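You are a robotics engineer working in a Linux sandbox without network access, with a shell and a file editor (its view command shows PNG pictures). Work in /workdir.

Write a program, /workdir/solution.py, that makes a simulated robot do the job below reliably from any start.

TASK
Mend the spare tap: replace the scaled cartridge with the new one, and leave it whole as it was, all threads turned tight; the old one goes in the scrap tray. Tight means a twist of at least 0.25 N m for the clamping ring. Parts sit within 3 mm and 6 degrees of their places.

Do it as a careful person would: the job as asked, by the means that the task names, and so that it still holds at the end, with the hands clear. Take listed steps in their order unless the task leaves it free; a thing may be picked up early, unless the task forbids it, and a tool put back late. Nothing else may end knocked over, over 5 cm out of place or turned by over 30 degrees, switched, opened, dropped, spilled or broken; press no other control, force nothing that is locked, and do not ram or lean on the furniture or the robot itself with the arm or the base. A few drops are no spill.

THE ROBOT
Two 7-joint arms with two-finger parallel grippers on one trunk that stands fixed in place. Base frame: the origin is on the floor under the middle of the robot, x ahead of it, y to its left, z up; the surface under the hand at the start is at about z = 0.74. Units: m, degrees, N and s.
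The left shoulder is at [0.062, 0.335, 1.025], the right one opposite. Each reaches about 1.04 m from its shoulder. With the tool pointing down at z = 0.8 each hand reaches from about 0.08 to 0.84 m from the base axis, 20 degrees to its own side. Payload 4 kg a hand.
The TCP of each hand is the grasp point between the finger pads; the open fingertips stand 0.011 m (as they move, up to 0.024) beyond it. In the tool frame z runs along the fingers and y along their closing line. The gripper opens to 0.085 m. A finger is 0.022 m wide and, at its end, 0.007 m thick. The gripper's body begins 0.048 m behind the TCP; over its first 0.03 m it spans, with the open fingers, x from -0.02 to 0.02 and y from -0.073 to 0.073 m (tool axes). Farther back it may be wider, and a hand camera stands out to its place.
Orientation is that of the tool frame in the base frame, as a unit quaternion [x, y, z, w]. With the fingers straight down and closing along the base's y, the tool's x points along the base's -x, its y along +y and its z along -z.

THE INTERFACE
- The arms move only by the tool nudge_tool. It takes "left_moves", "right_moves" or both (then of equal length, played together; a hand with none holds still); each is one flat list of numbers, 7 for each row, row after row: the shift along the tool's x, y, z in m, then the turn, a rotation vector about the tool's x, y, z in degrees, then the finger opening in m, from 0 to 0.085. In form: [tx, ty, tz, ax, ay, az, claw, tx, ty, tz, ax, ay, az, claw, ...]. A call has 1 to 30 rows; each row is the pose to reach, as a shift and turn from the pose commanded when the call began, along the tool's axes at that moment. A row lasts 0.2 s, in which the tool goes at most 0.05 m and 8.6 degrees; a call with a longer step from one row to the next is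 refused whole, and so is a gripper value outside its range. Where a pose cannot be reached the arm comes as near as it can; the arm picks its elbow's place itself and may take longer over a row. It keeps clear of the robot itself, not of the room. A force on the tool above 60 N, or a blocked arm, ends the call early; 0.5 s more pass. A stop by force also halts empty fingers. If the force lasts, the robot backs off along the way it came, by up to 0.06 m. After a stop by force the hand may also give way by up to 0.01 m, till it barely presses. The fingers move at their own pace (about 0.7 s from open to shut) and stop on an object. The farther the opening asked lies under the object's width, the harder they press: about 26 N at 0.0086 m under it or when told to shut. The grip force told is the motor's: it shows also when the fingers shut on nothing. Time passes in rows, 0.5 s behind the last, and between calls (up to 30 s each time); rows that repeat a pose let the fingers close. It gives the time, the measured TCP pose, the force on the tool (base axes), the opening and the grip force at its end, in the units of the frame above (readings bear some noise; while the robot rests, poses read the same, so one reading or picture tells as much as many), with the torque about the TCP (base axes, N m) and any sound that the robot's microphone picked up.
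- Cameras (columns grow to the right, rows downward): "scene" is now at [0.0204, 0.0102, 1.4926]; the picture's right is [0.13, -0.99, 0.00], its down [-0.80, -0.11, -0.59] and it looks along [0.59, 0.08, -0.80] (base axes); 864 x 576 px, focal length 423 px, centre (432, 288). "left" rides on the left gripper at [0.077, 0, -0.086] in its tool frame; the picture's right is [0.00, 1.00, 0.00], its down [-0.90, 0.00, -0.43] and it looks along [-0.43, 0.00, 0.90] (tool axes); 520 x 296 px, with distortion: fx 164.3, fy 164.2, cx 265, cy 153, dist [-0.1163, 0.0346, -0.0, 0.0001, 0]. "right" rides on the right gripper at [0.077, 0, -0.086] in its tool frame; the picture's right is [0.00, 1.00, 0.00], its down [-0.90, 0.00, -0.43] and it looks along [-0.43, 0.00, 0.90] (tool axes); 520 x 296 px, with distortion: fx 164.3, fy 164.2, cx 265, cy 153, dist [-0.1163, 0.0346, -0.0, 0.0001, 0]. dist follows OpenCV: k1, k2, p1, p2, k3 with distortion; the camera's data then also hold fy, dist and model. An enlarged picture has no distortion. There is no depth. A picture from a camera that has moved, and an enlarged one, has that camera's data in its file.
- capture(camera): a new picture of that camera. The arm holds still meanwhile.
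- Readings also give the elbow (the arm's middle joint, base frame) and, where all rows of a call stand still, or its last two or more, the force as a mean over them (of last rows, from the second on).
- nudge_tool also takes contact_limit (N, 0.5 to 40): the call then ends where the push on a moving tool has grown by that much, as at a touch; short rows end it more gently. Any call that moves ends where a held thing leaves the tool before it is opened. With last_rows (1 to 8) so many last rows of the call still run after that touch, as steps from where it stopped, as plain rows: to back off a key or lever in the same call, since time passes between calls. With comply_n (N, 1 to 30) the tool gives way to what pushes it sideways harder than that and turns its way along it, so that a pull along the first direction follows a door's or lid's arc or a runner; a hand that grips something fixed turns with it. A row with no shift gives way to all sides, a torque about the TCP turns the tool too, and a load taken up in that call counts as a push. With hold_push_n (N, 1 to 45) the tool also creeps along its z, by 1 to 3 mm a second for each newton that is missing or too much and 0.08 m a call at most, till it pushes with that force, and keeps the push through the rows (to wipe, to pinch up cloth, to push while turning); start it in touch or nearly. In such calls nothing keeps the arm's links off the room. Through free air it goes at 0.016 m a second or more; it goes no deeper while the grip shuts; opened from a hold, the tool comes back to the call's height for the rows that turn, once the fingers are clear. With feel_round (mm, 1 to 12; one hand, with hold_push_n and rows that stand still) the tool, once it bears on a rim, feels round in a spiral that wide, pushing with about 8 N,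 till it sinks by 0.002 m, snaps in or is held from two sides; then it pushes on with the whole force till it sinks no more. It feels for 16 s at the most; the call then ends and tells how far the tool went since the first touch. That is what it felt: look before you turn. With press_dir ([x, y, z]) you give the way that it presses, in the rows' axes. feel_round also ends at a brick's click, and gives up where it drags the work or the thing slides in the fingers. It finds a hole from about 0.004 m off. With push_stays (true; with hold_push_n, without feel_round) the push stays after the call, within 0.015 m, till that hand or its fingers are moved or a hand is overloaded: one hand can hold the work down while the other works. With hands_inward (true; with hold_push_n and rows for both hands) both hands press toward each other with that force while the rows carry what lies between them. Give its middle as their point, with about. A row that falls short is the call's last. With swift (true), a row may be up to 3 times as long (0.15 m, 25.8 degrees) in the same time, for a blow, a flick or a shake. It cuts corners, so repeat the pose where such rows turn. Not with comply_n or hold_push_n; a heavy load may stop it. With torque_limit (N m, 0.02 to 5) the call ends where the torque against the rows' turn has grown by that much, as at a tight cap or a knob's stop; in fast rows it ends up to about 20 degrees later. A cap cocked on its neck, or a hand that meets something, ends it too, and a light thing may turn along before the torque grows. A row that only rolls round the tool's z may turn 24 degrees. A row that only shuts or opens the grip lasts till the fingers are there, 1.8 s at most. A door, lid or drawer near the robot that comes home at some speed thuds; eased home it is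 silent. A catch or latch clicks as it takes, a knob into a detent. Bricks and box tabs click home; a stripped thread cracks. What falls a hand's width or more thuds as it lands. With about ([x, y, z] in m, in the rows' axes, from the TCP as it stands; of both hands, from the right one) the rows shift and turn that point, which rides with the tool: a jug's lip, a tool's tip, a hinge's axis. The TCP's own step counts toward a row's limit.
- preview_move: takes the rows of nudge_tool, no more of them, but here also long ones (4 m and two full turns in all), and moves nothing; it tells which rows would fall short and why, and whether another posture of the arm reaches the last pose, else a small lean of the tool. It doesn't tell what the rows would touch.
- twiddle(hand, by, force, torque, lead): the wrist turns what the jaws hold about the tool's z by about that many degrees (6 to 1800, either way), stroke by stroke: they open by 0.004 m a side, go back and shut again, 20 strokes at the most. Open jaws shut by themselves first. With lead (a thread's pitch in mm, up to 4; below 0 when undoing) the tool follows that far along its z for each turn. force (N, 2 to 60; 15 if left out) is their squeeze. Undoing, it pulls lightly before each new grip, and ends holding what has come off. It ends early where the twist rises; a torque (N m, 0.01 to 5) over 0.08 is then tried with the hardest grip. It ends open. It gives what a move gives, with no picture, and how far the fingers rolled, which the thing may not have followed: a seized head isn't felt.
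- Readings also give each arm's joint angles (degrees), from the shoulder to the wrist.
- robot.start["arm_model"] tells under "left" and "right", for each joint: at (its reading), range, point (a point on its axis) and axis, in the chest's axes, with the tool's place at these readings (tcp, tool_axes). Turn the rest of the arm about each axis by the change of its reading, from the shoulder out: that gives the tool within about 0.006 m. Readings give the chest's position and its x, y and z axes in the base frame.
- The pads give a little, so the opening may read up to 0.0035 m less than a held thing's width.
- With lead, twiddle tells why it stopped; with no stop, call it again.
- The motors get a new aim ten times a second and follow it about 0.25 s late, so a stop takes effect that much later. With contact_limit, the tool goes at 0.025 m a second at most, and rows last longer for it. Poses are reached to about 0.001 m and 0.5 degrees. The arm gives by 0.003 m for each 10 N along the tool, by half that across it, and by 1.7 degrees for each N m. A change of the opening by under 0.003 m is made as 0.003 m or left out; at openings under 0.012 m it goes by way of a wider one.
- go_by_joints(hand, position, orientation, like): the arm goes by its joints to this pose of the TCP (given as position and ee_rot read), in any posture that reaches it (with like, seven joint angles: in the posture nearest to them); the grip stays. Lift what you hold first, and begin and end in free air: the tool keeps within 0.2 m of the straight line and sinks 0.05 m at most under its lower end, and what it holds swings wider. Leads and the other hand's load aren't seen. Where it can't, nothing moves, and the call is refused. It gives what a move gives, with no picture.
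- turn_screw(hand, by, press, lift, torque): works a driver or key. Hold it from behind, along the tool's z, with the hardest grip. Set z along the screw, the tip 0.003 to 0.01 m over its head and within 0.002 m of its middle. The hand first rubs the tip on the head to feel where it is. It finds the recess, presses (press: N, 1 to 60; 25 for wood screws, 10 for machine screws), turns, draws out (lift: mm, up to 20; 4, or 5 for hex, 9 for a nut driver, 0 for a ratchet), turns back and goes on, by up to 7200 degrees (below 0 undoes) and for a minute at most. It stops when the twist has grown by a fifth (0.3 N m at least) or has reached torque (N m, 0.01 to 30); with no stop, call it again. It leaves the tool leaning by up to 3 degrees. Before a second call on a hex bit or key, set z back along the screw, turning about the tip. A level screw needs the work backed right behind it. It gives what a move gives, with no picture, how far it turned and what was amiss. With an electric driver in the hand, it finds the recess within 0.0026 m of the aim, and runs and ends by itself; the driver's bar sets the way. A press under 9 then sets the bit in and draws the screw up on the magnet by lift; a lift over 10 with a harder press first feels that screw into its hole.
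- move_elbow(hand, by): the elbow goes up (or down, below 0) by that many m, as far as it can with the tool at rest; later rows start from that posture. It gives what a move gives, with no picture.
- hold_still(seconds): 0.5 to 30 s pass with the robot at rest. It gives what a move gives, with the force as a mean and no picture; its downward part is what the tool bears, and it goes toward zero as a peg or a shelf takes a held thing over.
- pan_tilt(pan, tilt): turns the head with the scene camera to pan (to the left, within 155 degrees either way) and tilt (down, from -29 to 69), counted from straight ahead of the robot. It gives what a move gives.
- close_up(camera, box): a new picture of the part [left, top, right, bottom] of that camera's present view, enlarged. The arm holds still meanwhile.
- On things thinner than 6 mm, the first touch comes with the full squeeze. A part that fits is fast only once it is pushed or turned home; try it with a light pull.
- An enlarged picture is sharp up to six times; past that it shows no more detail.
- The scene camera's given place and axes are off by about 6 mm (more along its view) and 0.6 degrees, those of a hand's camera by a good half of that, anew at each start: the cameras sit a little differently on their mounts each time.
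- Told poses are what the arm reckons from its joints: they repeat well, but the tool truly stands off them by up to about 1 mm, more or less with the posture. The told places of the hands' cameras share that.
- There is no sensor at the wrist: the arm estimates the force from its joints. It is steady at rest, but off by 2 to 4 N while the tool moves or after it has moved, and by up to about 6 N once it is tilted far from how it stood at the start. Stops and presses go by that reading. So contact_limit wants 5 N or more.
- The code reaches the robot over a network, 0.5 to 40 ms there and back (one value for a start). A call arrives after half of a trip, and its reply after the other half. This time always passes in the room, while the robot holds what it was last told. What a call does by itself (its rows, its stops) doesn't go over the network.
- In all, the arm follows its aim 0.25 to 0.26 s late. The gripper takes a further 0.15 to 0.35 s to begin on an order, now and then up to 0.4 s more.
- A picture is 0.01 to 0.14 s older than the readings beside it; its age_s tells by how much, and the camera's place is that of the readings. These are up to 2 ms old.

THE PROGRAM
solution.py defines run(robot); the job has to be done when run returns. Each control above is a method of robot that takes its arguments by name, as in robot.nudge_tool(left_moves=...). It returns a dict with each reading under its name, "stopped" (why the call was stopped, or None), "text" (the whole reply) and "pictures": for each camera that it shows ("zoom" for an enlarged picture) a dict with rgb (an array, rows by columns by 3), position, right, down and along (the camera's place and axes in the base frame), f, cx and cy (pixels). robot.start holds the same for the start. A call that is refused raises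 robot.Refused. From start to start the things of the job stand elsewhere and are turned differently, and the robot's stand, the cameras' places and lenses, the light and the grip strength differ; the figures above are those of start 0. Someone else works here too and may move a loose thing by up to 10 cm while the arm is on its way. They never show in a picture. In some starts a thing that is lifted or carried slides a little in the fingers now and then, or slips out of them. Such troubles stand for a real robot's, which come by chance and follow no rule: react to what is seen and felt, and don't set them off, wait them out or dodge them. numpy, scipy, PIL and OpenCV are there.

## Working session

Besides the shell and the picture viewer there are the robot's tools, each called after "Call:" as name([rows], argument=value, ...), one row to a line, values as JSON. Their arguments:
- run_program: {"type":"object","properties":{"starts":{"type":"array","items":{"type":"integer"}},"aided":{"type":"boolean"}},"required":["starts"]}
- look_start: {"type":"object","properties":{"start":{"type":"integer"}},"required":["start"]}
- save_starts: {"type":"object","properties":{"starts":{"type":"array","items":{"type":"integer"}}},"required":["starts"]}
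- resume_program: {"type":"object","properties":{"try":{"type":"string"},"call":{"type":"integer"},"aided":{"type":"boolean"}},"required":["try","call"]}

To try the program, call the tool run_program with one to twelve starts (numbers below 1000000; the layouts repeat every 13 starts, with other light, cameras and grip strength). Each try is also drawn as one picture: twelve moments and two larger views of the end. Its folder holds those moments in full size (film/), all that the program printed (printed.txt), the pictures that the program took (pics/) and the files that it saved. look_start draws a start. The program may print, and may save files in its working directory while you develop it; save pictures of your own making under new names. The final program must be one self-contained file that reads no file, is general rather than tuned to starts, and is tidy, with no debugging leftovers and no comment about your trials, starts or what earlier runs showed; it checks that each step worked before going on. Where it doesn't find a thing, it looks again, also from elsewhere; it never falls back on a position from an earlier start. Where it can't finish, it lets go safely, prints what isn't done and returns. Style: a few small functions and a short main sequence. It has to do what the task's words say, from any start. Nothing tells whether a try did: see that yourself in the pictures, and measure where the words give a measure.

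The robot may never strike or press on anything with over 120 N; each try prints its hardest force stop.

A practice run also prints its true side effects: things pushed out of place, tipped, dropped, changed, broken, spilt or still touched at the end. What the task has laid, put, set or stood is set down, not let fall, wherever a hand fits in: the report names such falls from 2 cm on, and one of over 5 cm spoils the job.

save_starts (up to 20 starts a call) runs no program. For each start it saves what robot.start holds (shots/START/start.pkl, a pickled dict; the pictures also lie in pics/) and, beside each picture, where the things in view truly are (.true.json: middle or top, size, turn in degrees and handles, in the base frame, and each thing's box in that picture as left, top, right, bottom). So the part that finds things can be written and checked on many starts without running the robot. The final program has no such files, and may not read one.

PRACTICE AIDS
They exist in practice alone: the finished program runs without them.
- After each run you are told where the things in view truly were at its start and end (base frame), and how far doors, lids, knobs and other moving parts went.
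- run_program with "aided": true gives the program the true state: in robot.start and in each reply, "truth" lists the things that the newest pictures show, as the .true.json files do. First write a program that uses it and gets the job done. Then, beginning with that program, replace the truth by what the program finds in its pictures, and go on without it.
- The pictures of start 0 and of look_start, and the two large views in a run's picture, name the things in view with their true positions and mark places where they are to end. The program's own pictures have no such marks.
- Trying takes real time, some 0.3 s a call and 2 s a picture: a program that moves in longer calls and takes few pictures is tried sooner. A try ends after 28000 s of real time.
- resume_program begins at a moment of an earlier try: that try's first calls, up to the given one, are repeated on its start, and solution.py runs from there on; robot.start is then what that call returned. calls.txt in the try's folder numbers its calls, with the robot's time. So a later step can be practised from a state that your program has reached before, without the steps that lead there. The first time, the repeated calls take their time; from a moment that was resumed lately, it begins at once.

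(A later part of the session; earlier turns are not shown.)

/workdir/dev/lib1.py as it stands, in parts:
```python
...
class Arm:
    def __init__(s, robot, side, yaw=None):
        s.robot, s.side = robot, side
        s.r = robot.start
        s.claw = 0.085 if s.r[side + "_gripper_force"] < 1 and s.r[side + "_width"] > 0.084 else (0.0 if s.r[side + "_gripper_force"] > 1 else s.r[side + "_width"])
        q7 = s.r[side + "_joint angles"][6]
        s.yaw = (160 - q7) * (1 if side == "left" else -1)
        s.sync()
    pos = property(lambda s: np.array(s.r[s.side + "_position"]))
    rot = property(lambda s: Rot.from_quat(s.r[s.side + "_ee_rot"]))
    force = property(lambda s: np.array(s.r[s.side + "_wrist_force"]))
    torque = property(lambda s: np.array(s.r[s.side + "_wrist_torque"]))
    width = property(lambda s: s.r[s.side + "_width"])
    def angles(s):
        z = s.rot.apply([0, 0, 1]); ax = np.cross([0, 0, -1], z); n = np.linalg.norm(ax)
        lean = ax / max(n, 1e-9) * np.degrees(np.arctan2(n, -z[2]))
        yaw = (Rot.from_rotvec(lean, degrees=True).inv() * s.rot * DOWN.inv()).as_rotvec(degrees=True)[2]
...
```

View /tmp/m.png

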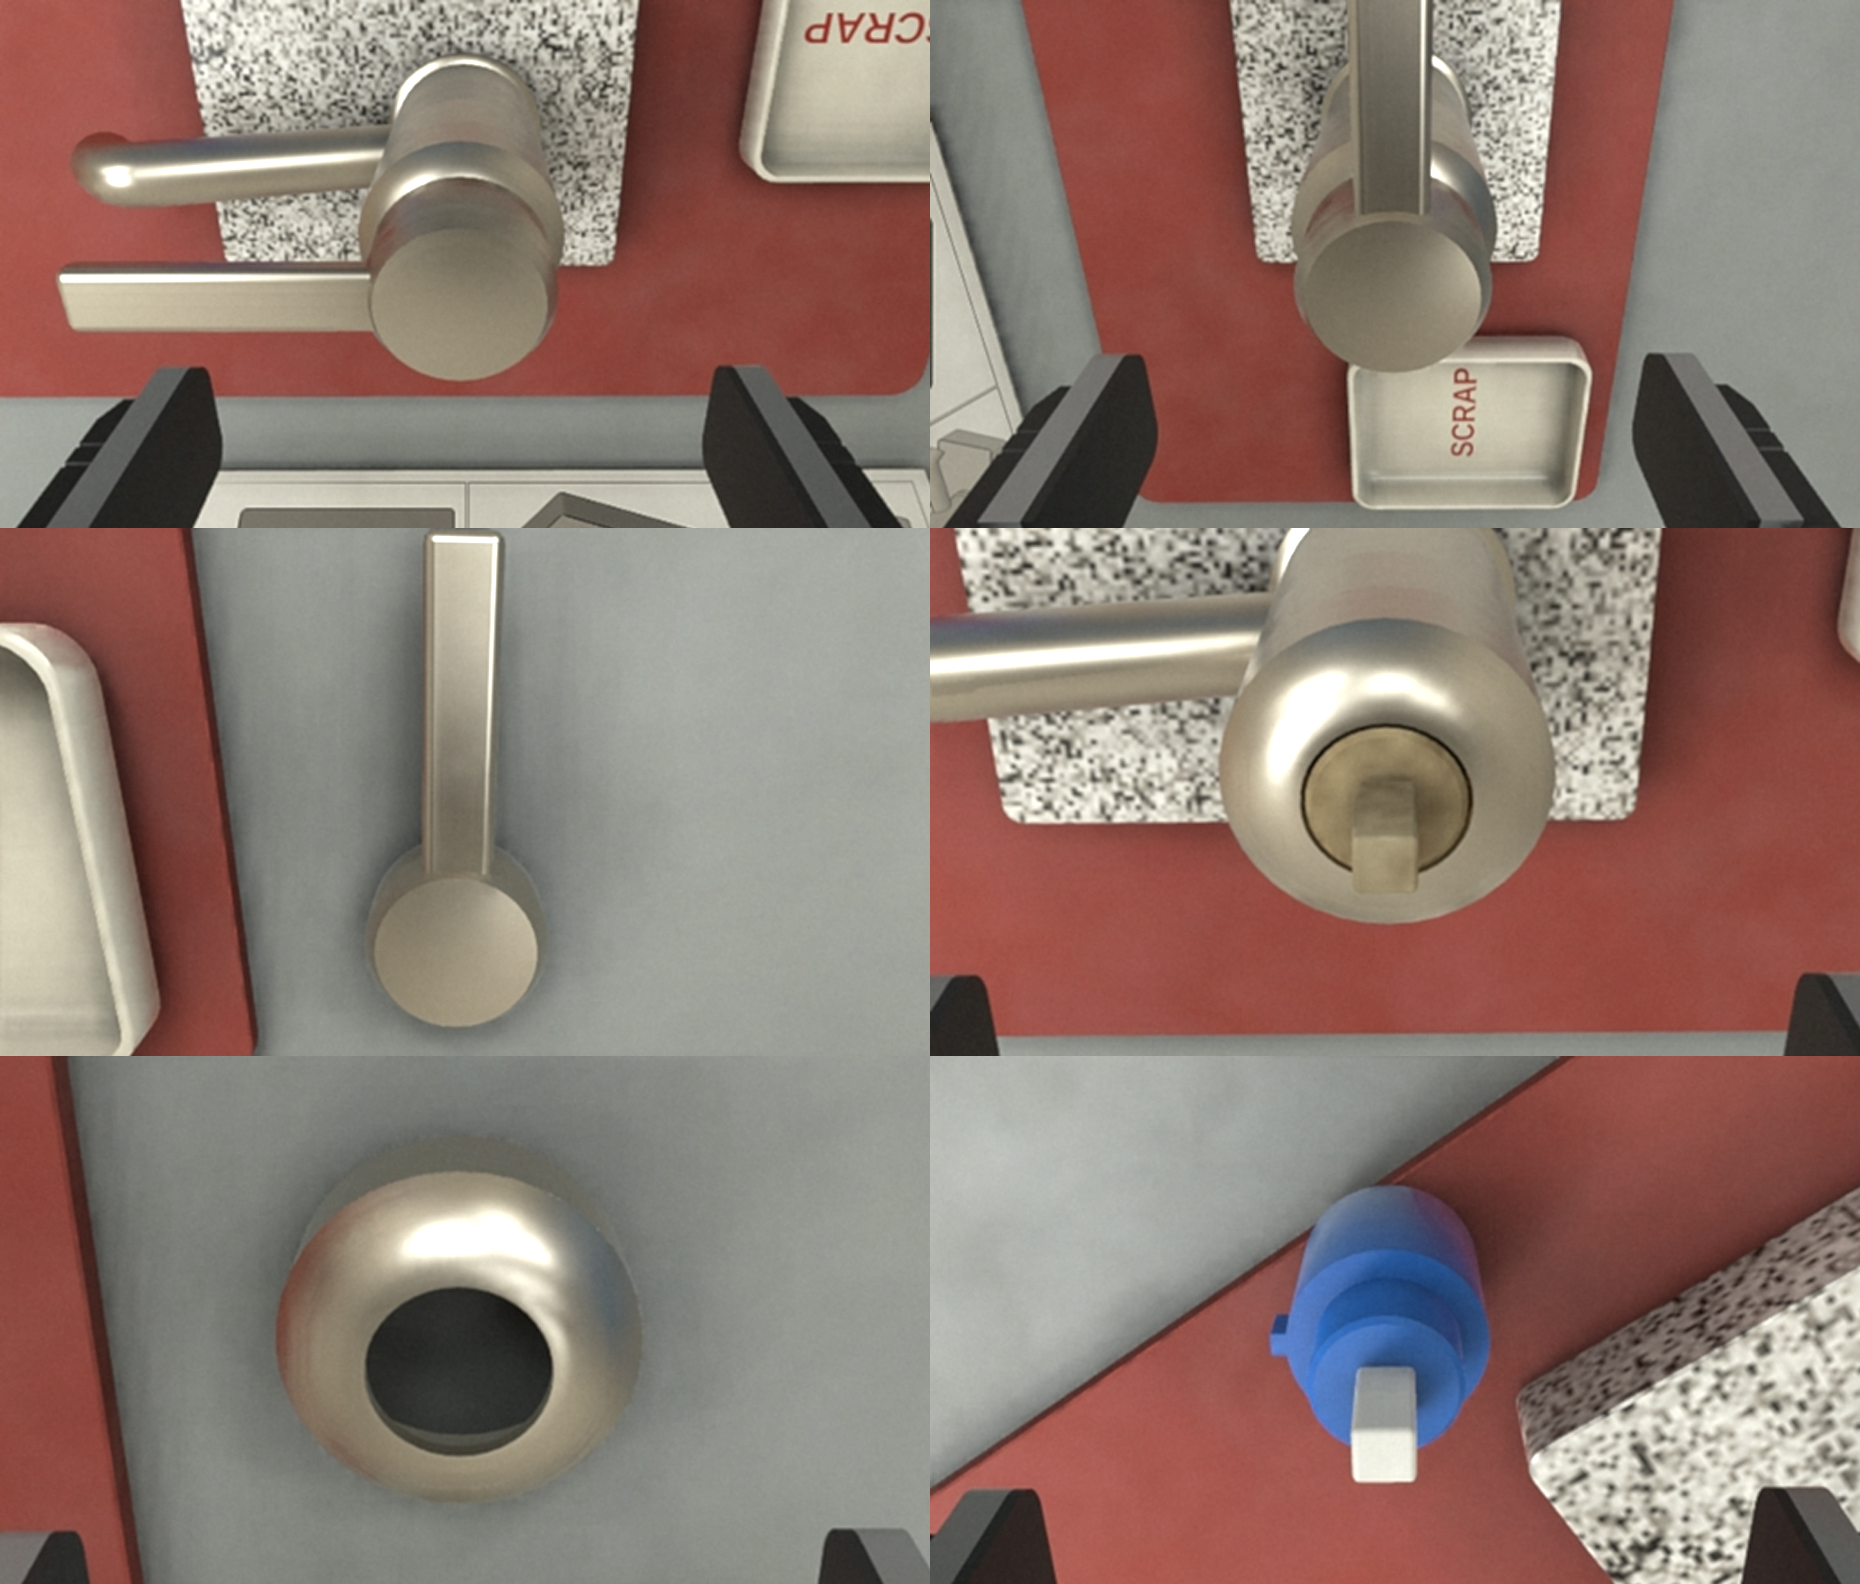

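```bash
cd /workdir && cat > src/a_geom.py <<'E'
"""Replace the cartridge of a mixer tap.

Things are found by fitting the outlines of simple solid models to the edges in the pictures.
A pose is a 4 x 4 matrix. A part's frame lies in the middle of its foot, with z up its axis and
x along its lug, arm or spout.
"""
import itertools

import cv2
import numpy as np
from scipy.optimize import least_squares, minimize
from scipy.spatial import ConvexHull
from scipy.spatial.transform import Rotation

inv, norm = np.linalg.inv, np.linalg.norm


# ---------------------------------------------------------------- poses

def pose(at=(0, 0, 0), heading=0.0, tilt=(0, 0, 0)):
    """The pose at a place, turned about z by heading and then by the rotation vector tilt."""
    m = np.eye(4)
    m[:3, :3] = (Rotation.from_rotvec(tilt, degrees=True)
                 * Rotation.from_euler("z", heading, degrees=True)).as_matrix()
    m[:3, 3] = at
    return m


def up(height):
    return pose((0, 0, height))


def apply(m, points):
    return points @ m[:3, :3].T + m[:3, 3]


def heading_of(m, axis=0):
    return np.degrees(np.arctan2(m[1, axis], m[0, axis]))


def tilt_of(m):
    return np.degrees(np.arccos(np.clip(m[2, 2], -1, 1)))


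def wrap(angle):
    return (angle + 180) % 360 - 180


def gap(a, b):
    """The level distance between two poses."""
    return norm(a[:2, 3] - b[:2, 3])


FLIP = pose(tilt=(180, 0, 0))


# ---------------------------------------------------------------- shapes (sizes in mm)

class Solid:
    """A convex piece: its corners, its faces and the pairs of corners joined by a sharp edge."""

    def __init__(self, corners, edges):
        self.corners = np.array(corners) / 1000
        self.edges = {tuple(sorted(e)) for e in edges}
        self.faces = np.unique(ConvexHull(self.corners).equations.round(6), axis=0)


def lathe(*rims, smooth=(), sides=36):
    """A round solid from its sharp rims and its smooth ones, each as (radius, height)."""
    angles = np.arange(sides) * 2 * np.pi / sides
    corners = [(r * np.cos(a), r * np.sin(a), z) for r, z in rims + smooth for a in angles]
    return Solid(corners, [(k * sides + i, k * sides + (i + 1) % sides)
                           for k in range(len(rims)) for i in range(sides)])


def box(xs, ys, zs):
    return Solid(list(itertools.product(xs, ys, zs)),
                 [(i, i | bit) for i in range(8) for bit in (1, 2, 4) if not i & bit])


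def raised(solids, height):
    return [Solid(s.corners * 1000 + (0, 0, height), s.edges) for s in solids]


def along(a, b, spacing):
    """Points on the lines from a to b, with the lines' directions."""
    length = norm(b - a, axis=1)
    count = np.maximum(1, np.round(length / spacing)).astype(int)
    share = np.concatenate([(np.arange(n) + 0.5) / n for n in count])[:, None]
    a, step = np.repeat(a, count, 0), np.repeat(b - a, count, 0)
    return a + share * step, step / norm(step, axis=1, keepdims=True)


def hidden(solids, points, eye):
    """Which of the points one of the solids hides from the eye."""
    covered = np.zeros(len(points), bool)
    for s in solids:
        outside = points @ s.faces[:, :3].T + s.faces[:, 3] + 0.0002
        rate = (eye - points) @ s.faces[:, :3].T + 1e-12
        enters = np.where(rate < 0, -outside / rate, 0).max(1).clip(0)
        leaves = np.where(rate > 0, -outside / rate, 1).min(1)
        covered |= enters < leaves
    return covered


def outline(solids, eye):
    """Points and directions of the edges and silhouettes that are seen from the eye."""
    ends = []
    for s in solids:
        rays = s.corners - eye
        view = Rotation.align_vectors([[0, 0, 1]], [rays.mean(0)])[0].apply(rays)
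        silhouette = ConvexHull(view[:, :2] / view[:, 2:]).simplices
        ends.append(s.corners[list(s.edges | {tuple(sorted(e)) for e in silhouette})])
    ends = np.concatenate(ends)
    points, ways = along(ends[:, 0], ends[:, 1], 0.0015)
    seen = ~hidden(solids, points, eye)
    return points[seen], ways[seen]


E
cat > src/b_pic.py <<'E'
# ---------------------------------------------------------------- pictures

class Picture:
    """An enlarged picture, with the pose of its camera (x right, y down, z ahead)."""

    def __init__(self, shot):
        self.rgb, self.f, self.centre = shot["rgb"], shot["f"], np.array([shot["cx"], shot["cy"]]) - 0.5
        self.camera = camera_pose(shot)
        self.fields = {}
        soft = cv2.GaussianBlur(self.rgb.astype(np.float32), (0, 0), 1.5)
        gx, gy = (cv2.Sobel(soft, -1, *d) for d in ((1, 0), (0, 1)))
        gx, gy = (g - 0.5 * g.mean(2, keepdims=True) for g in (gx, gy))
        twice = ((gx + 1j * gy) ** 2).sum(2)
        slope = np.sqrt(twice) * 40
        floor = max(100, np.percentile(abs(slope), 25) * 2.5)
        thin = cv2.Canny(slope.real.astype(np.int16), slope.imag.astype(np.int16), floor, 1.6 * floor, L2gradient=True)
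        edges = (thin > 0) * twice / (abs(twice) + 1e-9)
        self.edges = np.dstack([edges.real, edges.imag]).astype(np.float32)

    def pixels(self, points):
        seen = apply(inv(self.camera), points)
        return seen[..., :2] / np.maximum(seen[..., 2:], 1e-3) * self.f + self.centre

    def shows(self, points):
        at = self.pixels(points)
        return ((at >= 0) & (at < self.rgb.shape[1::-1])).all(-1)

    def sample(self, image, points):
        at = self.pixels(points).astype(np.float32)
        return cv2.remap(image, at, None, cv2.INTER_LINEAR)

    def match(self, points, ways, blur):
        """For each row of points, the share that lies on an edge running their way."""
        if blur not in self.fields:
            self.fields[blur] = cv2.GaussianBlur(self.edges, (0, 0), blur) * blur * 2.5
        middle = points[len(points) // 2]
        run = (self.pixels(middle + 1e-4 * ways) - self.pixels(middle)) @ [1, 1j]
        across = -run ** 2 / (abs(run) ** 2 + 1e-12)
        field = self.sample(self.fields[blur], points)
        return np.minimum(field[..., 0] * across.real + field[..., 1] * across.imag, 1).mean(-1)


def camera_pose(shot):
    m = pose(shot["position"])
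    m[:3, :3] = Rotation.from_matrix(np.transpose([shot["right"], shot["down"], shot["along"]])).as_matrix()
    return m


def changed(m, change):
    """The pose shifted (mm) and turned about its own origin (degrees), along the base's axes."""
    out = pose(tilt=change[3:]) @ m
    out[:3, 3] = m[:3, 3] + change[:3] / 1000
    return out


def blur_for(picture, m, size):
    """A length at that pose, in whole pixels."""
    return max(1, round(size * picture.f / norm(m[:3, 3] - picture.camera[:3, 3])))


def refine(picture, solids, m, free):
    """Best match near the pose, and that pose. The rows of free are the changes allowed."""
    for size in (0.001, 0.0004):
        points, ways = outline(solids, apply(inv(m), picture.camera[:3, 3]))
        shown = picture.shows(apply(m, points))
        if shown.mean() < 0.5:
            return 0.0, m
        points, ways, blur = points[shown], ways[shown] @ m[:3, :3].T, blur_for(picture, m, size)
        best = minimize(lambda x: -picture.match(apply(changed(m, x @ free), points)[None], ways, blur)[0],
                        np.zeros(len(free)), method="Nelder-Mead",
                        options=dict(initial_simplex=np.eye(len(free) + 1, len(free), -1) * size * 1500,
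                                     xatol=0.05, fatol=0.002))
        m = changed(m, best.x @ free)
    return -best.fun, m


def fit(picture, solids, guesses, radius, free):
    """Slide each guess about within the radius, refine the best few, and give (match, pose)."""
    steps = np.arange(-radius, radius + 1e-6, 0.002)
    shifts = np.array([(x, y, 0) for x in steps for y in steps])
    found = []
    for m in guesses:
        points, ways = outline(solids, apply(inv(m), picture.camera[:3, 3]))
        every = 1 + len(points) // 250
        match = picture.match(apply(m, points[::every]) + shifts[:, None], ways[::every] @ m[:3, :3].T,
                              blur_for(picture, m, 0.0015))
        for _ in range(3):
            best = match.argmax()
            found.append((match[best], pose(shifts[best]) @ m))
            match[norm(shifts - shifts[best], axis=1) < 0.005] = -1
    found.sort(key=lambda f: -f[0])
    return max((refine(picture, solids, m, free) for _, m in found[:4]), key=lambda f: f[0])


SLIDE, SLIDE_AND_TURN = np.eye(6)[[0, 1]], np.eye(6)[[0, 1, 5]]


E
cat > dev/vis.py <<'E'
import sys, json, glob, os
import numpy as np, cv2
np.set_printoptions(precision=4, suppress=True, linewidth=170)
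def lib(*names):
    g = {}
    src = "".join(open(f"/workdir/src/{n}.py").read() for n in names)
    exec(compile(src, "lib", "exec"), g)
    return g
def load(path):
    if not os.path.exists(path): path = glob.glob(path)[0]
    d = json.load(open(path[:-4] + ".json"))
    d["rgb"] = cv2.imread(path)[..., ::-1].copy()
    return d
def draw(g, pic, items, scale=2, edges=False, gain=1.3):
    im = cv2.resize(np.clip(pic.rgb[..., ::-1] * gain, 0, 255).astype(np.uint8), None, fx=scale, fy=scale, interpolation=cv2.INTER_CUBIC)
    if edges:
        e = cv2.resize((np.abs(pic.edges).sum(2) > 0).astype(np.uint8), None, fx=scale, fy=scale, interpolation=cv2.INTER_NEAREST)
        im[e > 0] = (im[e > 0] * 0.4 + np.array([255, 0, 255]) * 0.6).astype(np.uint8)
    for solids, m in items:
        pts, _ = g["outline"](solids, g["apply"](np.linalg.inv(m), pic.camera[:3, 3]))
        for u, v in (pic.pixels(g["apply"](m, pts)) + 0.5) * scale - 0.5:
            if abs(u) < 1e4 and abs(v) < 1e4: cv2.circle(im, (int(u * 16), int(v * 16)), 20, (0, 255, 0), -1, cv2.LINE_AA, 4)
    return im
def sheet(ims, cols, out="/tmp/m.png"):
    h, w = max(i.shape[0] for i in ims), max(i.shape[1] for i in ims)
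    ims = [cv2.copyMakeBorder(i, 0, h - i.shape[0], 0, w - i.shape[1], 0) for i in ims]
    while len(ims) % cols: ims.append(np.zeros_like(ims[0]))
    cv2.imwrite(out, np.vstack([np.hstack(ims[i:i + cols]) for i in range(0, len(ims), cols)]))
E
cat > dev/t1.py <<'E'
from vis import *
import time
g = lib("a_geom", "b_pic"); globals().update({k: v for k, v in g.items() if not k.startswith("__")})
LEVER = [lathe((22, 0), (22, 21), (20, 24), smooth=((10, 25.5), (1, 26))), box((20, 88), (-8, 8), (14, 22))]
SHROUD = [lathe((26.5, 0), (26.5, 18), (13.5, 27), smooth=((24, 22), (19, 25.5)))]
RING = [lathe((23.2, 0), (23.2, 15), (13.2, 15))]
CART = [lathe((17.5, 0), (17.5, 36)), lathe((12.5, 36), (12.5, 51)), box((-4.75, 4.75), (-4.75, 4.75), (51, 71)), box((17, 20.5), (-2.5, 2.5), (28, 36))]
TAP = [box((-95, 60), (-62, 62), (0, 28)), lathe((26, 28), (26, 116)), lathe((20.5, 116), (20.5, 128), (18.5, 128)), box((17, 26), (-3, 3), (120, 128.5))]
T = pose((0.593, 0.11, 0.748), -90)
whole = TAP + raised(SHROUD, 116) + raised(LEVER, 144)
cases = [("003*/pics/005", whole, T), ("003*/pics/008", whole, T), ("004*/pics/034", LEVER, pose((0.42, 0.30, 0.74), -90)), ("004*/pics/038", TAP + raised(SHROUD, 116) + raised(CART, 92), T),
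         ("007*/pics/085", SHROUD, None), ("010*/pics/177", CART, pose((0.492, 0.003, 0.748), -125))]
ims = []
for f, M, m in cases:
    p = Picture(load(f"/workdir/runs/{f}_zoom.png"))
    if m is None:
        c = p.camera; m = pose(c[:3, 3] + c[:3, 2] * (0.76 - c[2, 3]) / c[2, 2] - (0, 0, 0.02))
    t = time.time(); s, m = fit(p, M, [m], 0.03, SLIDE_AND_TURN)
    print(f, round(s, 2), m[:3, 3], heading_of(m), round(time.time() - t, 2))
    ims.append(draw(g, p, [(M, m)], 1.85, edges=True))
sheet(ims, 2)
E
cd dev && python3 t1.py
```

```text
003*/pics/005 0.32 [0.5943 0.1076 0.748 ] -88.34186911705953 0.14
003*/pics/008 0.48 [0.5946 0.1097 0.748 ] -89.68977327398886 0.13
004*/pics/034 0.45 [0.4234 0.3009 0.74  ] -89.49329761293234 0.06
004*/pics/038 0.34 [0.5936 0.1073 0.748 ] -89.8287213322491 0.13
007*/pics/085 0.46 [0.4222 0.1492 0.74  ] 1.4479372348997699 0.06
010*/pics/177 0.61 [ 0.4916 -0.0007  0.748 ] -124.11564308743901 0.07
```

View /tmp/m.png

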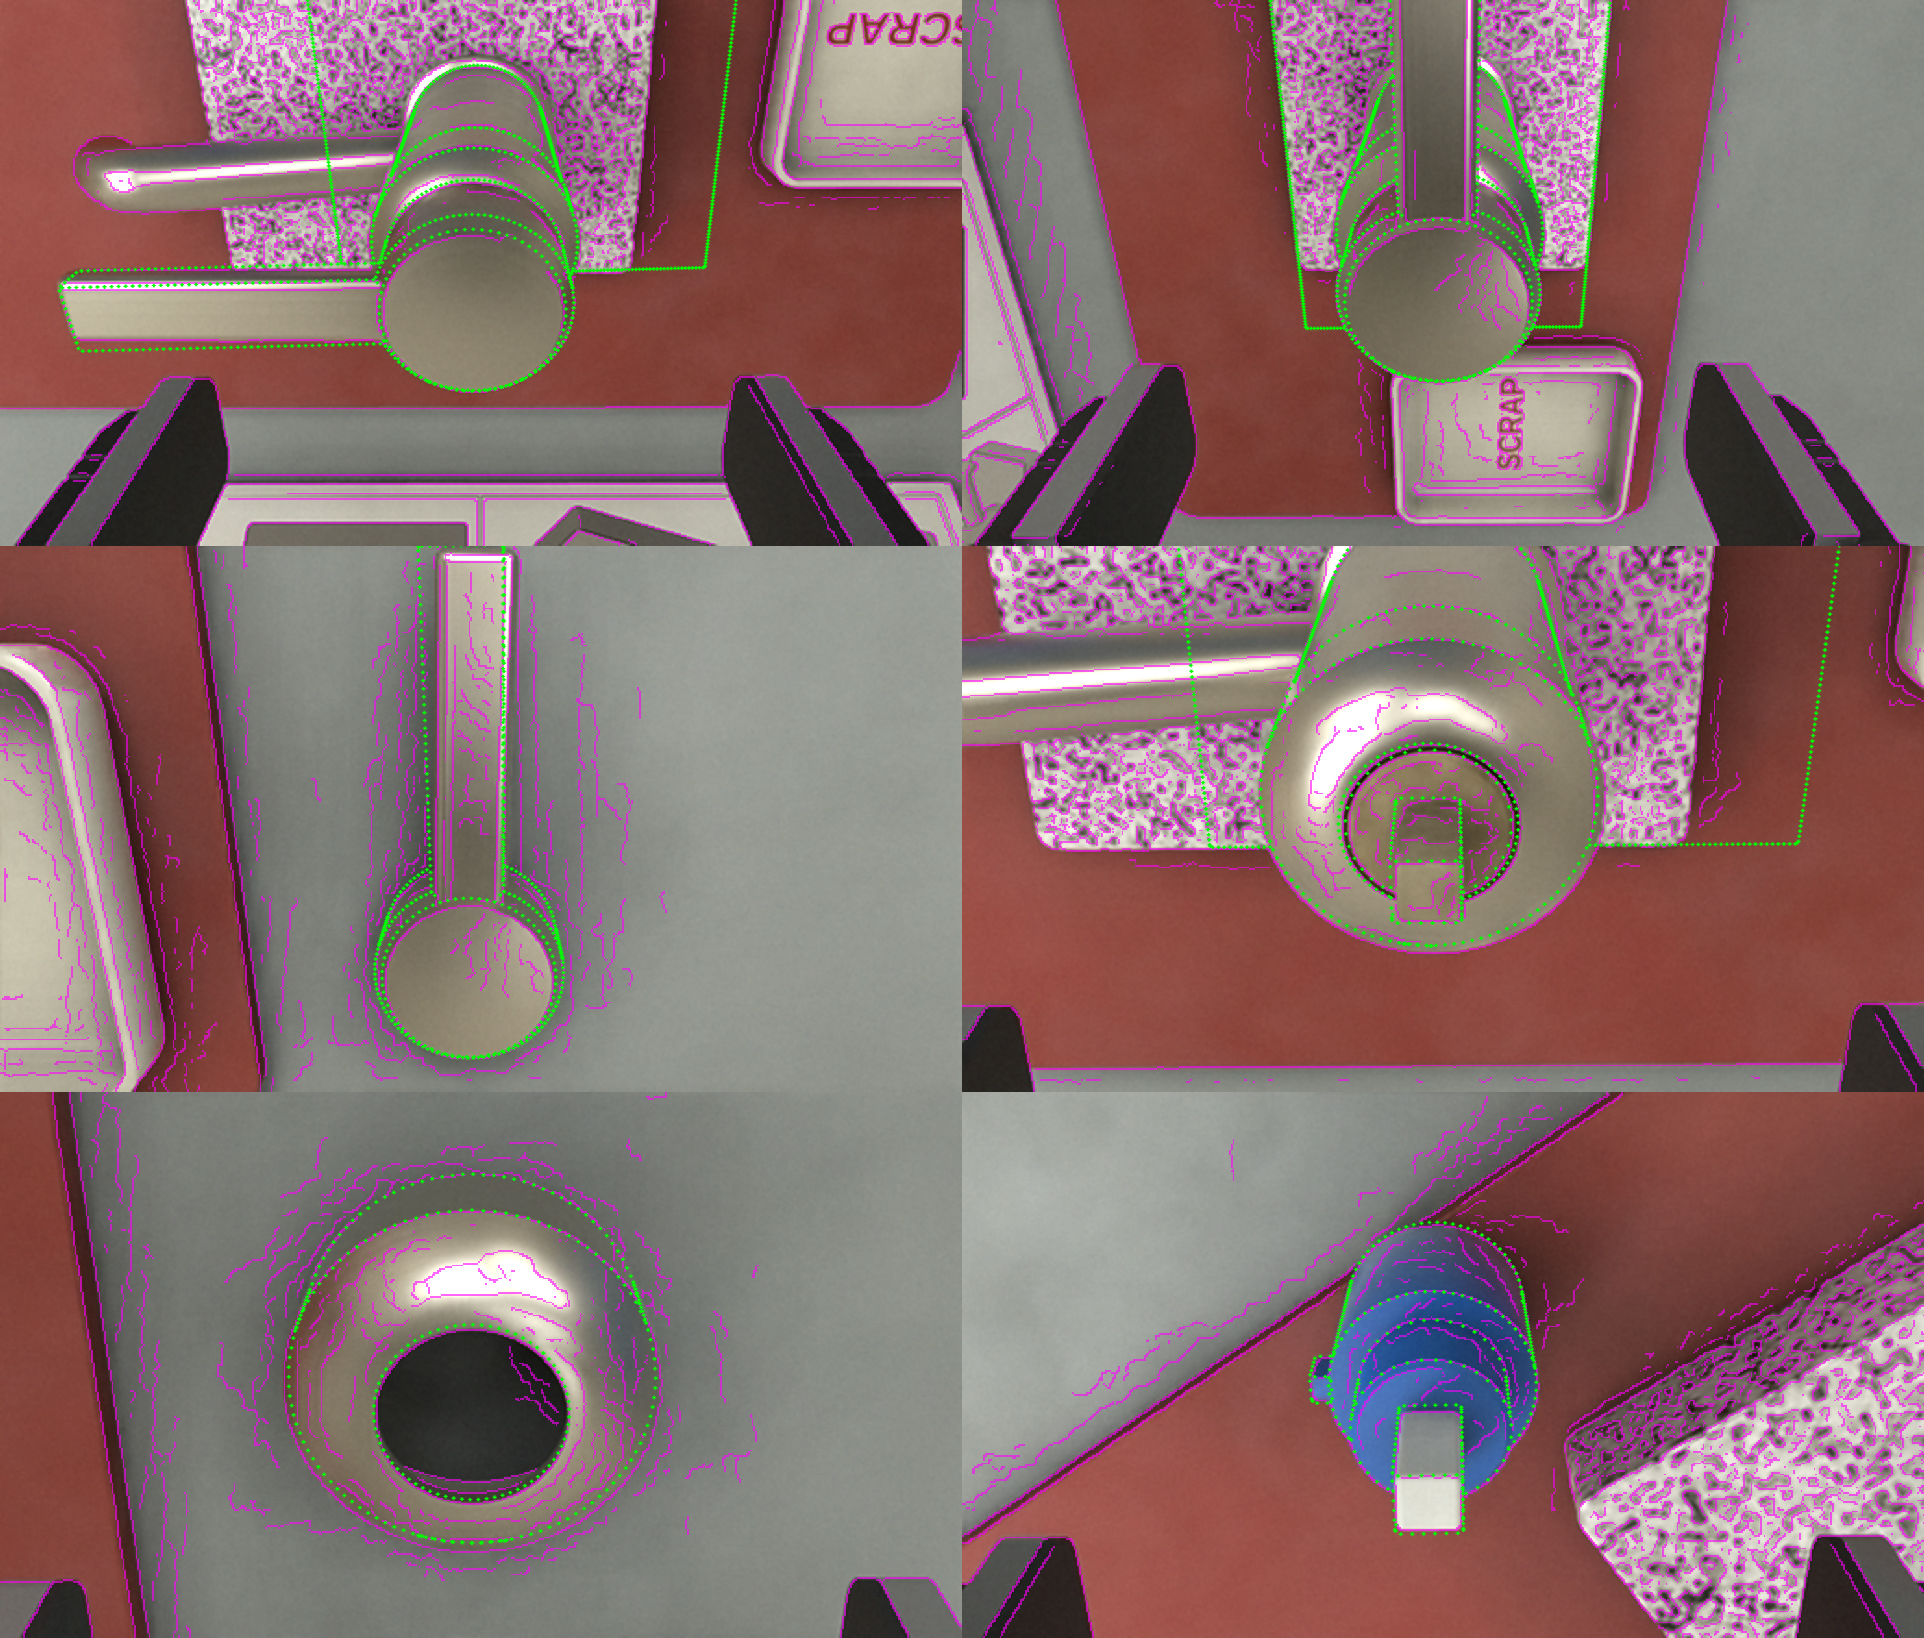

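```bash
cd /workdir && python3 - <<'E'
import re
s=open('src/b_pic.py').read()
old=s[s.index("        slope = np.sqrt(twice) * 40"):s.index("        self.edges = np.dstack")]
new='''        slope = np.sqrt(twice) * 40
        floor = max(100, np.percentile(abs(slope), 25) * 2)
        thin = cv2.Canny(slope.real.astype(np.int16), slope.imag.astype(np.int16), floor, floor, L2gradient=True)
        edges = (thin > 0) * twice / (abs(twice) + (floor / 20) ** 2)
'''
open('src/b_pic.py','w').write(s.replace(old,new))
E
cat > dev/t2.py <<'E'
from vis import *
import time, pickle
g = lib("a_geom", "b_pic"); globals().update({k: v for k, v in g.items() if not k.startswith("__")})
D = dict(cz=0, l_h1=21, l_r2=19.6, l_h2=24, a_w=7, a_z0=14, a_z1=22, a_l=88, s_h1=18, s_hole=13.1, s_r2=24.5, s_h2=22.5, s_r3=20, s_h3=25.5,
         r_r=23.2, r_hole=13.2, r_h=15, c_h1=36, c_r2=12.5, c_h2=51, st=4.5, lug_r=20.5, lug_w=2.5, lug_z=28,
         b_x0=-60, b_x1=95, b_y=60, b_z=28, body=26, body_h=116, col=20.5, bore=18.5, k_x0=17, k_x1=26, k_w=3, k_z=128.5)
def models(d):
    d = type("o", (), d)
    LEVER = [lathe((22, 0), (22, d.l_h1), (d.l_r2, d.l_h2), smooth=((10, 25.5), (1, 26))), box((20, d.a_l), (-d.a_w, d.a_w), (d.a_z0, d.a_z1))]
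    SHROUD = [lathe((26.5, 0), (26.5, d.s_h1), (d.s_hole, 27), smooth=((d.s_r2, d.s_h2), (d.s_r3, d.s_h3)))]
    RING = [lathe((d.r_r, 0), (d.r_r, d.r_h), (d.r_hole, d.r_h))]
    CART = [lathe((17.5, 0), (17.5, d.c_h1)), lathe((d.c_r2, d.c_h1), (d.c_r2, d.c_h2)), box((-d.st, d.st), (-d.st, d.st), (d.c_h2, 71)), box((17, d.lug_r), (-d.lug_w, d.lug_w), (d.lug_z, d.c_h1))]
    BODY = [box((d.b_x0, d.b_x1), (-d.b_y, d.b_y), (0, d.b_z)), lathe((d.body, d.b_z), (d.body, d.body_h))]
    COLLAR = [lathe((d.col, d.body_h), (d.col, 128), (d.bore, 128))]
    KEY = [box((d.k_x0, d.k_x1), (-d.k_w, d.k_w), (120, d.k_z))]
    return dict(lever=LEVER, shroud=SHROUD, ring=RING, cart=CART, whole=BODY + raised(SHROUD, 116) + raised(LEVER, 144),
      tshroud=BODY + raised(SHROUD, 116) + raised(CART[2:3], 92), tring=BODY + raised(RING, 118) + raised(CART[1:3], 92), tcart=BODY + COLLAR + KEY + raised(CART, 92), bare=BODY + COLLAR + KEY)
T = pose((0.593, 0.11, 0.748), -90)
cases = [("003*/pics/005", "whole", T), ("003*/pics/008", "whole", T), ("003*/pics/011", "whole", T), ("016*/pics/328", "whole", T), ("004*/pics/034", "lever", pose((0.42, 0.30, 0.74), -90)),
  ("004*/pics/038", "tshroud", T), ("015*/pics/314", "tshroud", T), ("007*/pics/085", "shroud", pose((0.422, 0.149, 0.74))), ("007*/pics/090", "tring", T), ("009*/pics/131", "ring", None),
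  ("0*/pics/136", "tcart", T), ("0*/pics/141", "tcart", T), ("0*/pics/163", "bare", T), ("0*/pics/166", "bare", T), ("0*/pics/171", "bare", T), ("010*/pics/177", "cart", pose((0.492, 0.003, 0.748), -125)), ("0*/pics/241", "tcart", T), ("0*/pics/218", "tcart", T)]
pics = [Picture(load(f"/workdir/runs/{f}_zoom.png")) for f, _, _ in cases]
base = [p.camera.copy() for p in pics]
M = models(D); poses = []
for p, (f, k, m) in zip(pics, cases):
    if m is None:
        c = p.camera; m = pose(c[:3, 3] + c[:3, 2] * (0.76 - c[2, 3]) / c[2, 2] - (0, 0, 0.02))
    poses.append(fit(p, M[k], [m], 0.02, SLIDE_AND_TURN)[1])
def total(d, size):
    M = models(d); s = 0
    for p, b, (f, k, _), m in zip(pics, base, cases, poses):
        p.camera = up(d["cz"] / 1000) @ b
        if k not in use: continue
        pts, ways = outline(M[k], apply(inv(m), p.camera[:3, 3])); sh = p.shows(apply(m, pts))
        if key == "cz": s += refine(p, M[k], m, SLIDE)[0]
        else: s += p.match(apply(m, pts[sh])[None], ways[sh] @ m[:3, :3].T, blur_for(p, m, size))[0] * sh.sum()
    return s
groups = dict(l=["whole", "lever"], a=["whole", "lever"], s=["whole", "tshroud", "shroud"], r=["ring", "tring"], c=["cart", "tcart", "tring"], st=["cart", "tcart", "tring", "tshroud"], lug=["cart"], k=["bare"], col=["bare"], bore=["bare"])
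for it, span in enumerate((4, 2, 1)):
    for key in D:
        use = groups.get(key.split("_")[0], list(M))
        sp = span * (2 if key.startswith("b_") and it == 0 else 1) * (0.4 if key in ("st", "col", "bore", "s_hole", "r_hole", "r_r", "c_r2", "lug_w", "a_w", "l_r2", "body") else 1)
        vals = D[key] + np.linspace(-sp, sp, 9)
        sc = [total({**D, key: v}, 0.0004) for v in vals]
        D[key] = round(float(vals[np.argmax(sc)]), 2)
        if key == "cz":
            total(D, 0.0004); M = models(D); poses = [refine(p, M[k], m, SLIDE_AND_TURN)[1] for p, (f, k, _), m in zip(pics, cases, poses)]
    M = models(D); res = [refine(p, M[k], m, SLIDE_AND_TURN) for p, (f, k, _), m in zip(pics, cases, poses)]
    poses = [r[1] for r in res]; print(D, np.array([r[0] for r in res]).round(2), flush=True)
for (f, k, _), m, p in zip(cases, poses, pics): print(f, k, m[:3, 3], round(heading_of(m), 1), round(heading_of(p.camera)))
ims = [draw(g, p, [(M[k], m)], 1.85) for p, (f, k, _), m in zip(pics, cases, poses)]
for i in range(3): sheet(ims[i * 6:i * 6 + 6], 2, f"/tmp/m{i}.png")
E
cd dev && time python3 t2.py
```

```text
Traceback (most recent call last):
  File "/workdir/dev/t2.py", line 44, in <module>
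    sc = [total({**D, key: v}, 0.0004) for v in vals]
          ~~~~~^^^^^^^^^^^^^^^^^^^^^^^
  File "/workdir/dev/t2.py", line 30, in total
    M = models(d); s = 0
  File "/workdir/dev/t2.py", line 9, in models
    LEVER = [lathe((22, 0), (22, d.l_h1), (d.l_r2, d.l_h2), smooth=((10, 25.5), (1, 26))), box((20, d.a_l), (-d.a_w, d.a_w), (d.a_z0, d.a_z1))]
                                                                                           ~~~^^^^^^^^^^^^^^^^^^^^^^^^^^^^^^^^^^^^^^^^^^^^^^^^
  File "lib", line 77, in box
  File "lib", line 65, in __init__
  File "scipy/spatial/_qhull.pyx", line 2492, in scipy.spatial._qhull.ConvexHull.__init__
  File "scipy/spatial/_qhull.pyx", line 356, in scipy.spatial._qhull._Qhull.__init__
scipy.spatial._qhull.QhullError: QH6154 Qhull precision error: Initial simplex is flat (facet 1 is coplanar with the interior point)

While executing:  | qhull i Qt
Options selected for Qhull 2020.2.r 2020/08/31:
  run-id 1269942517  incidence  Qtriangulate  _pre-merge  _zero-centrum
  _max-width 0.068  Error-roundoff 9.6e-17  _one-merge 6.7e-16
  _near-inside 3.3e-15  Visible-distance 1.9e-16  U-max-coplanar 1.9e-16
  Width-outside 3.8e-16  _wide-facet 1.1e-15  _maxoutside 7.6e-16

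precision problems (corrected unless 'Q0' or an error)
      2 degenerate hyperplanes recomputed with gaussian elimination
      2 nearly singular or axis-parallel hyperplanes
      2 zero divisors during back substitute
      3 zero divisors during gaussian elimination

The input to qhull appears to be less than 3 dimensional, or a
computation has overflowed.

Qhull could not construct a clearly convex simplex from points:
- p1(v4):  0.02 -0.007 0.018
- p2(v3):  0.02 0.007 0.018
- p4(v2): 0.088 -0.007 0.018
- p0(v1):  0.02 -0.007 0.018

The center point is coplanar with a facet, or a vertex is coplanar
with a neighboring facet.  The maximum round off error for
computing distances is 9.6e-17.  The center point, facets and distances
to the center point are as follows:

center point    0.037  -0.0035    0.018

facet p2 p4 p0 distance=    0
facet p1 p4 p0 distance= -0.0035
facet p1 p2 p0 distance= -0.017
facet p1 p2 p4 distance=    0

These points either have a maximum or minimum x-coordinate, or
they maximize the determinant for k coordinates.  Trial points
are first selected from points that maximize a coordinate.

The min and max coordinates for each dimension are:
  0:      0.02     0.088  difference= 0.068
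  1:    -0.007     0.007  difference= 0.014
  2:     0.018     0.018  difference=    0

If the input should be full dimensional, you have several options that
may determine an initial simplex:
  - use 'QJ'  to joggle the input and make it full dimensional
  - use 'QbB' to scale the points to the unit cube
  - use 'QR0' to randomly rotate the input for different maximum points
  - use 'Qs'  to search all points for the initial simplex
  - use 'En'  to specify a maximum roundoff error less than 9.6e-17.
  - trace execution with 'T3' to see the determinant for each point.

If the input is lower dimensional:
  - use 'QJ' to joggle the input and make it full dimensional
  - use 'Qbk:0Bk:0' to delete coordinate k from the input.  You should
    pick the coordinate with the least range.  The hull will have the
    correct topology.
  - determine the flat containing the points, rotate the points
    into a coordinate plane, and delete the other coordinates.
  - add one or more points to make the input full dimensional.


real	0m9.882s
user	0m15.549s
sys	0m1.116s
```

```bash
cd /workdir/dev && sed -i 's/a_z0=14, a_z1=22/a_z0=13.13, a_z1=22/' t2.py && export OMP_NUM_THREADS=1 OPENBLAS_NUM_THREADS=1 && time python3 t2.py 2>&1 | tail -30 | cut -c1-900
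```

```text
facet p2 p1 p0 distance= -0.0023
facet p2 p1 p4 distance=    0

These points either have a maximum or minimum x-coordinate, or
they maximize the determinant for k coordinates.  Trial points
are first selected from points that maximize a coordinate.

The min and max coordinates for each dimension are:
  0:     0.016     0.025  difference= 0.009
  1:        -0        -0  difference=    0
  2:      0.12    0.1285  difference= 0.0085

If the input should be full dimensional, you have several options that
may determine an initial simplex:
  - use 'QJ'  to joggle the input and make it full dimensional
  - use 'QbB' to scale the points to the unit cube
  - use 'QR0' to randomly rotate the input for different maximum points
  - use 'Qs'  to search all points for the initial simplex
  - use 'En'  to specify a maximum roundoff error less than 1.3e-16.
  - trace execution with 'T3' to see the determinant for each point.

If the input is lower dimensional:
  - use 'QJ' to joggle the input and make it full dimensional
  - use 'Qbk:0Bk:0' to delete coordinate k from the input.  You should
    pick the coordinate with the least range.  The hull will have the
    correct topology.
  - determine the flat containing the points, rotate the points
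    into a coordinate plane, and delete the other coordinates.
  - add one or more points to make the input full dimensional.

real	0m23.163s
user	0m20.879s
sys	0m2.235s
```

```bash
cd /workdir/dev && sed -i 's/k_w=3,/k_w=3.13,/; s/"lug_w", "a_w"/"lug_w", "k_w", "a_w"/; s/lug_r=20.5/lug_r=20.53/' t2.py && export OMP_NUM_THREADS=1 OPENBLAS_NUM_THREADS=1 && time python3 t2.py 2>&1 | tail -30 | cut -c1-900
```

```text
{'cz': -3.0, 'l_h1': 19.0, 'l_r2': 18.8, 'l_h2': 25.0, 'a_w': 7.0, 'a_z0': 16.13, 'a_z1': 22.0, 'a_l': 86.0, 's_h1': 19.0, 's_hole': 13.1, 's_r2': 24.5, 's_h2': 22.5, 's_r3': 16.0, 's_h3': 21.5, 'r_r': 23.2, 'r_hole': 13.2, 'r_h': 15.0, 'c_h1': 36.0, 'c_r2': 12.5, 'c_h2': 51.0, 'st': 4.5, 'lug_r': 19.53, 'lug_w': 3.7, 'lug_z': 24.0, 'b_x0': -64.0, 'b_x1': 103.0, 'b_y': 60.0, 'b_z': 28.0, 'body': 26.4, 'body_h': 117.0, 'col': 20.5, 'bore': 18.5, 'k_x0': 16.0, 'k_x1': 25.0, 'k_w': 3.13, 'k_z': 128.5} [0.5  0.43 0.5  0.41 0.62 0.48 0.41 0.75 0.41 0.76 0.51 0.45 0.51 0.23 0.49 0.56 0.47 0.44]
{'cz': -3.0, 'l_h1': 19.0, 'l_r2': 18.6, 'l_h2': 25.0, 'a_w': 7.0, 'a_z0': 18.13, 'a_z1': 22.0, 'a_l': 86.0, 's_h1': 19.0, 's_hole': 13.1, 's_r2': 24.5, 's_h2': 22.5, 's_r3': 14.0, 's_h3': 19.5, 'r_r': 23.2, 'r_hole': 13.0, 'r_h': 15.0, 'c_h1': 36.0, 'c_r2': 12.3, 'c_h2': 50.5, 'st': 4.3, 'lug_r': 19.53, 'lug_w': 3.7, 'lug_z': 22.5, 'b_x0': -64.0, 'b_x1': 105.0, 'b_y': 60.5, 'b_z': 27.5, 'body': 26.6, 'body_h': 117.0, 'col': 20.5, 'bore': 18.5, 'k_x0': 15.0, 'k_x1': 25.0, 'k_w': 3.13, 'k_z': 129.5} [0.48 0.47 0.53 0.43 0.62 0.5  0.44 0.75 0.48 0.83 0.57 0.53 0.54 0.49 0.57 0.55 0.48 0.44]
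{'cz': -3.0, 'l_h1': 19.0, 'l_r2': 18.7, 'l_h2': 25.0, 'a_w': 7.0, 'a_z0': 19.13, 'a_z1': 22.0, 'a_l': 86.0, 's_h1': 19.0, 's_hole': 13.2, 's_r2': 24.5, 's_h2': 22.5, 's_r3': 13.0, 's_h3': 18.5, 'r_r': 23.2, 'r_hole': 13.0, 'r_h': 15.0, 'c_h1': 36.0, 'c_r2': 12.4, 'c_h2': 50.5, 'st': 4.3, 'lug_r': 19.53, 'lug_w': 3.5, 'lug_z': 21.5, 'b_x0': -64.0, 'b_x1': 105.0, 'b_y': 61.25, 'b_z': 27.25, 'body': 26.5, 'body_h': 116.5, 'col': 20.4, 'bore': 18.6, 'k_x0': 14.75, 'k_x1': 24.75, 'k_w': 3.53, 'k_z': 129.25} [0.48 0.54 0.58 0.49 0.63 0.53 0.51 0.74 0.51 0.83 0.61 0.61 0.6  0.63 0.68 0.55 0.52 0.52]
003*/pics/005 whole [0.5927 0.1078 0.748 ] -89.8 90
003*/pics/008 whole [0.5946 0.1085 0.748 ] -90.4 -180
003*/pics/011 whole [0.5948 0.1078 0.748 ] -89.4 180
016*/pics/328 whole [0.5921 0.1104 0.748 ] -89.2 180
004*/pics/034 lever [0.4235 0.3003 0.74  ] -91.2 180
004*/pics/038 tshroud [0.5924 0.1078 0.748 ] -89.0 90
015*/pics/314 tshroud [0.5912 0.1108 0.748 ] -89.8 180
007*/pics/085 shroud [0.4222 0.1482 0.74  ] -0.1 180
007*/pics/090 tring [0.5928 0.1075 0.748 ] -89.2 90
009*/pics/131 ring [0.3603 0.0584 0.74  ] -1.8 90
0*/pics/136 tcart [0.5929 0.1074 0.748 ] -89.1 90
0*/pics/141 tcart [0.5919 0.1099 0.748 ] -89.8 0
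0*/pics/163 bare [0.5925 0.1078 0.748 ] -89.0 90
0*/pics/166 bare [0.5933 0.1077 0.748 ] -89.6 90
0*/pics/171 bare [0.5919 0.1101 0.748 ] -89.9 0
010*/pics/177 cart [0.4907 0.     0.748 ] -123.7 55
0*/pics/241 tcart [0.5928 0.1073 0.748 ] -89.0 90
0*/pics/218 tcart [0.5949 0.1078 0.748 ] -89.8 172
real	1m5.773s
user	0m59.448s
sys	0m6.148s
```

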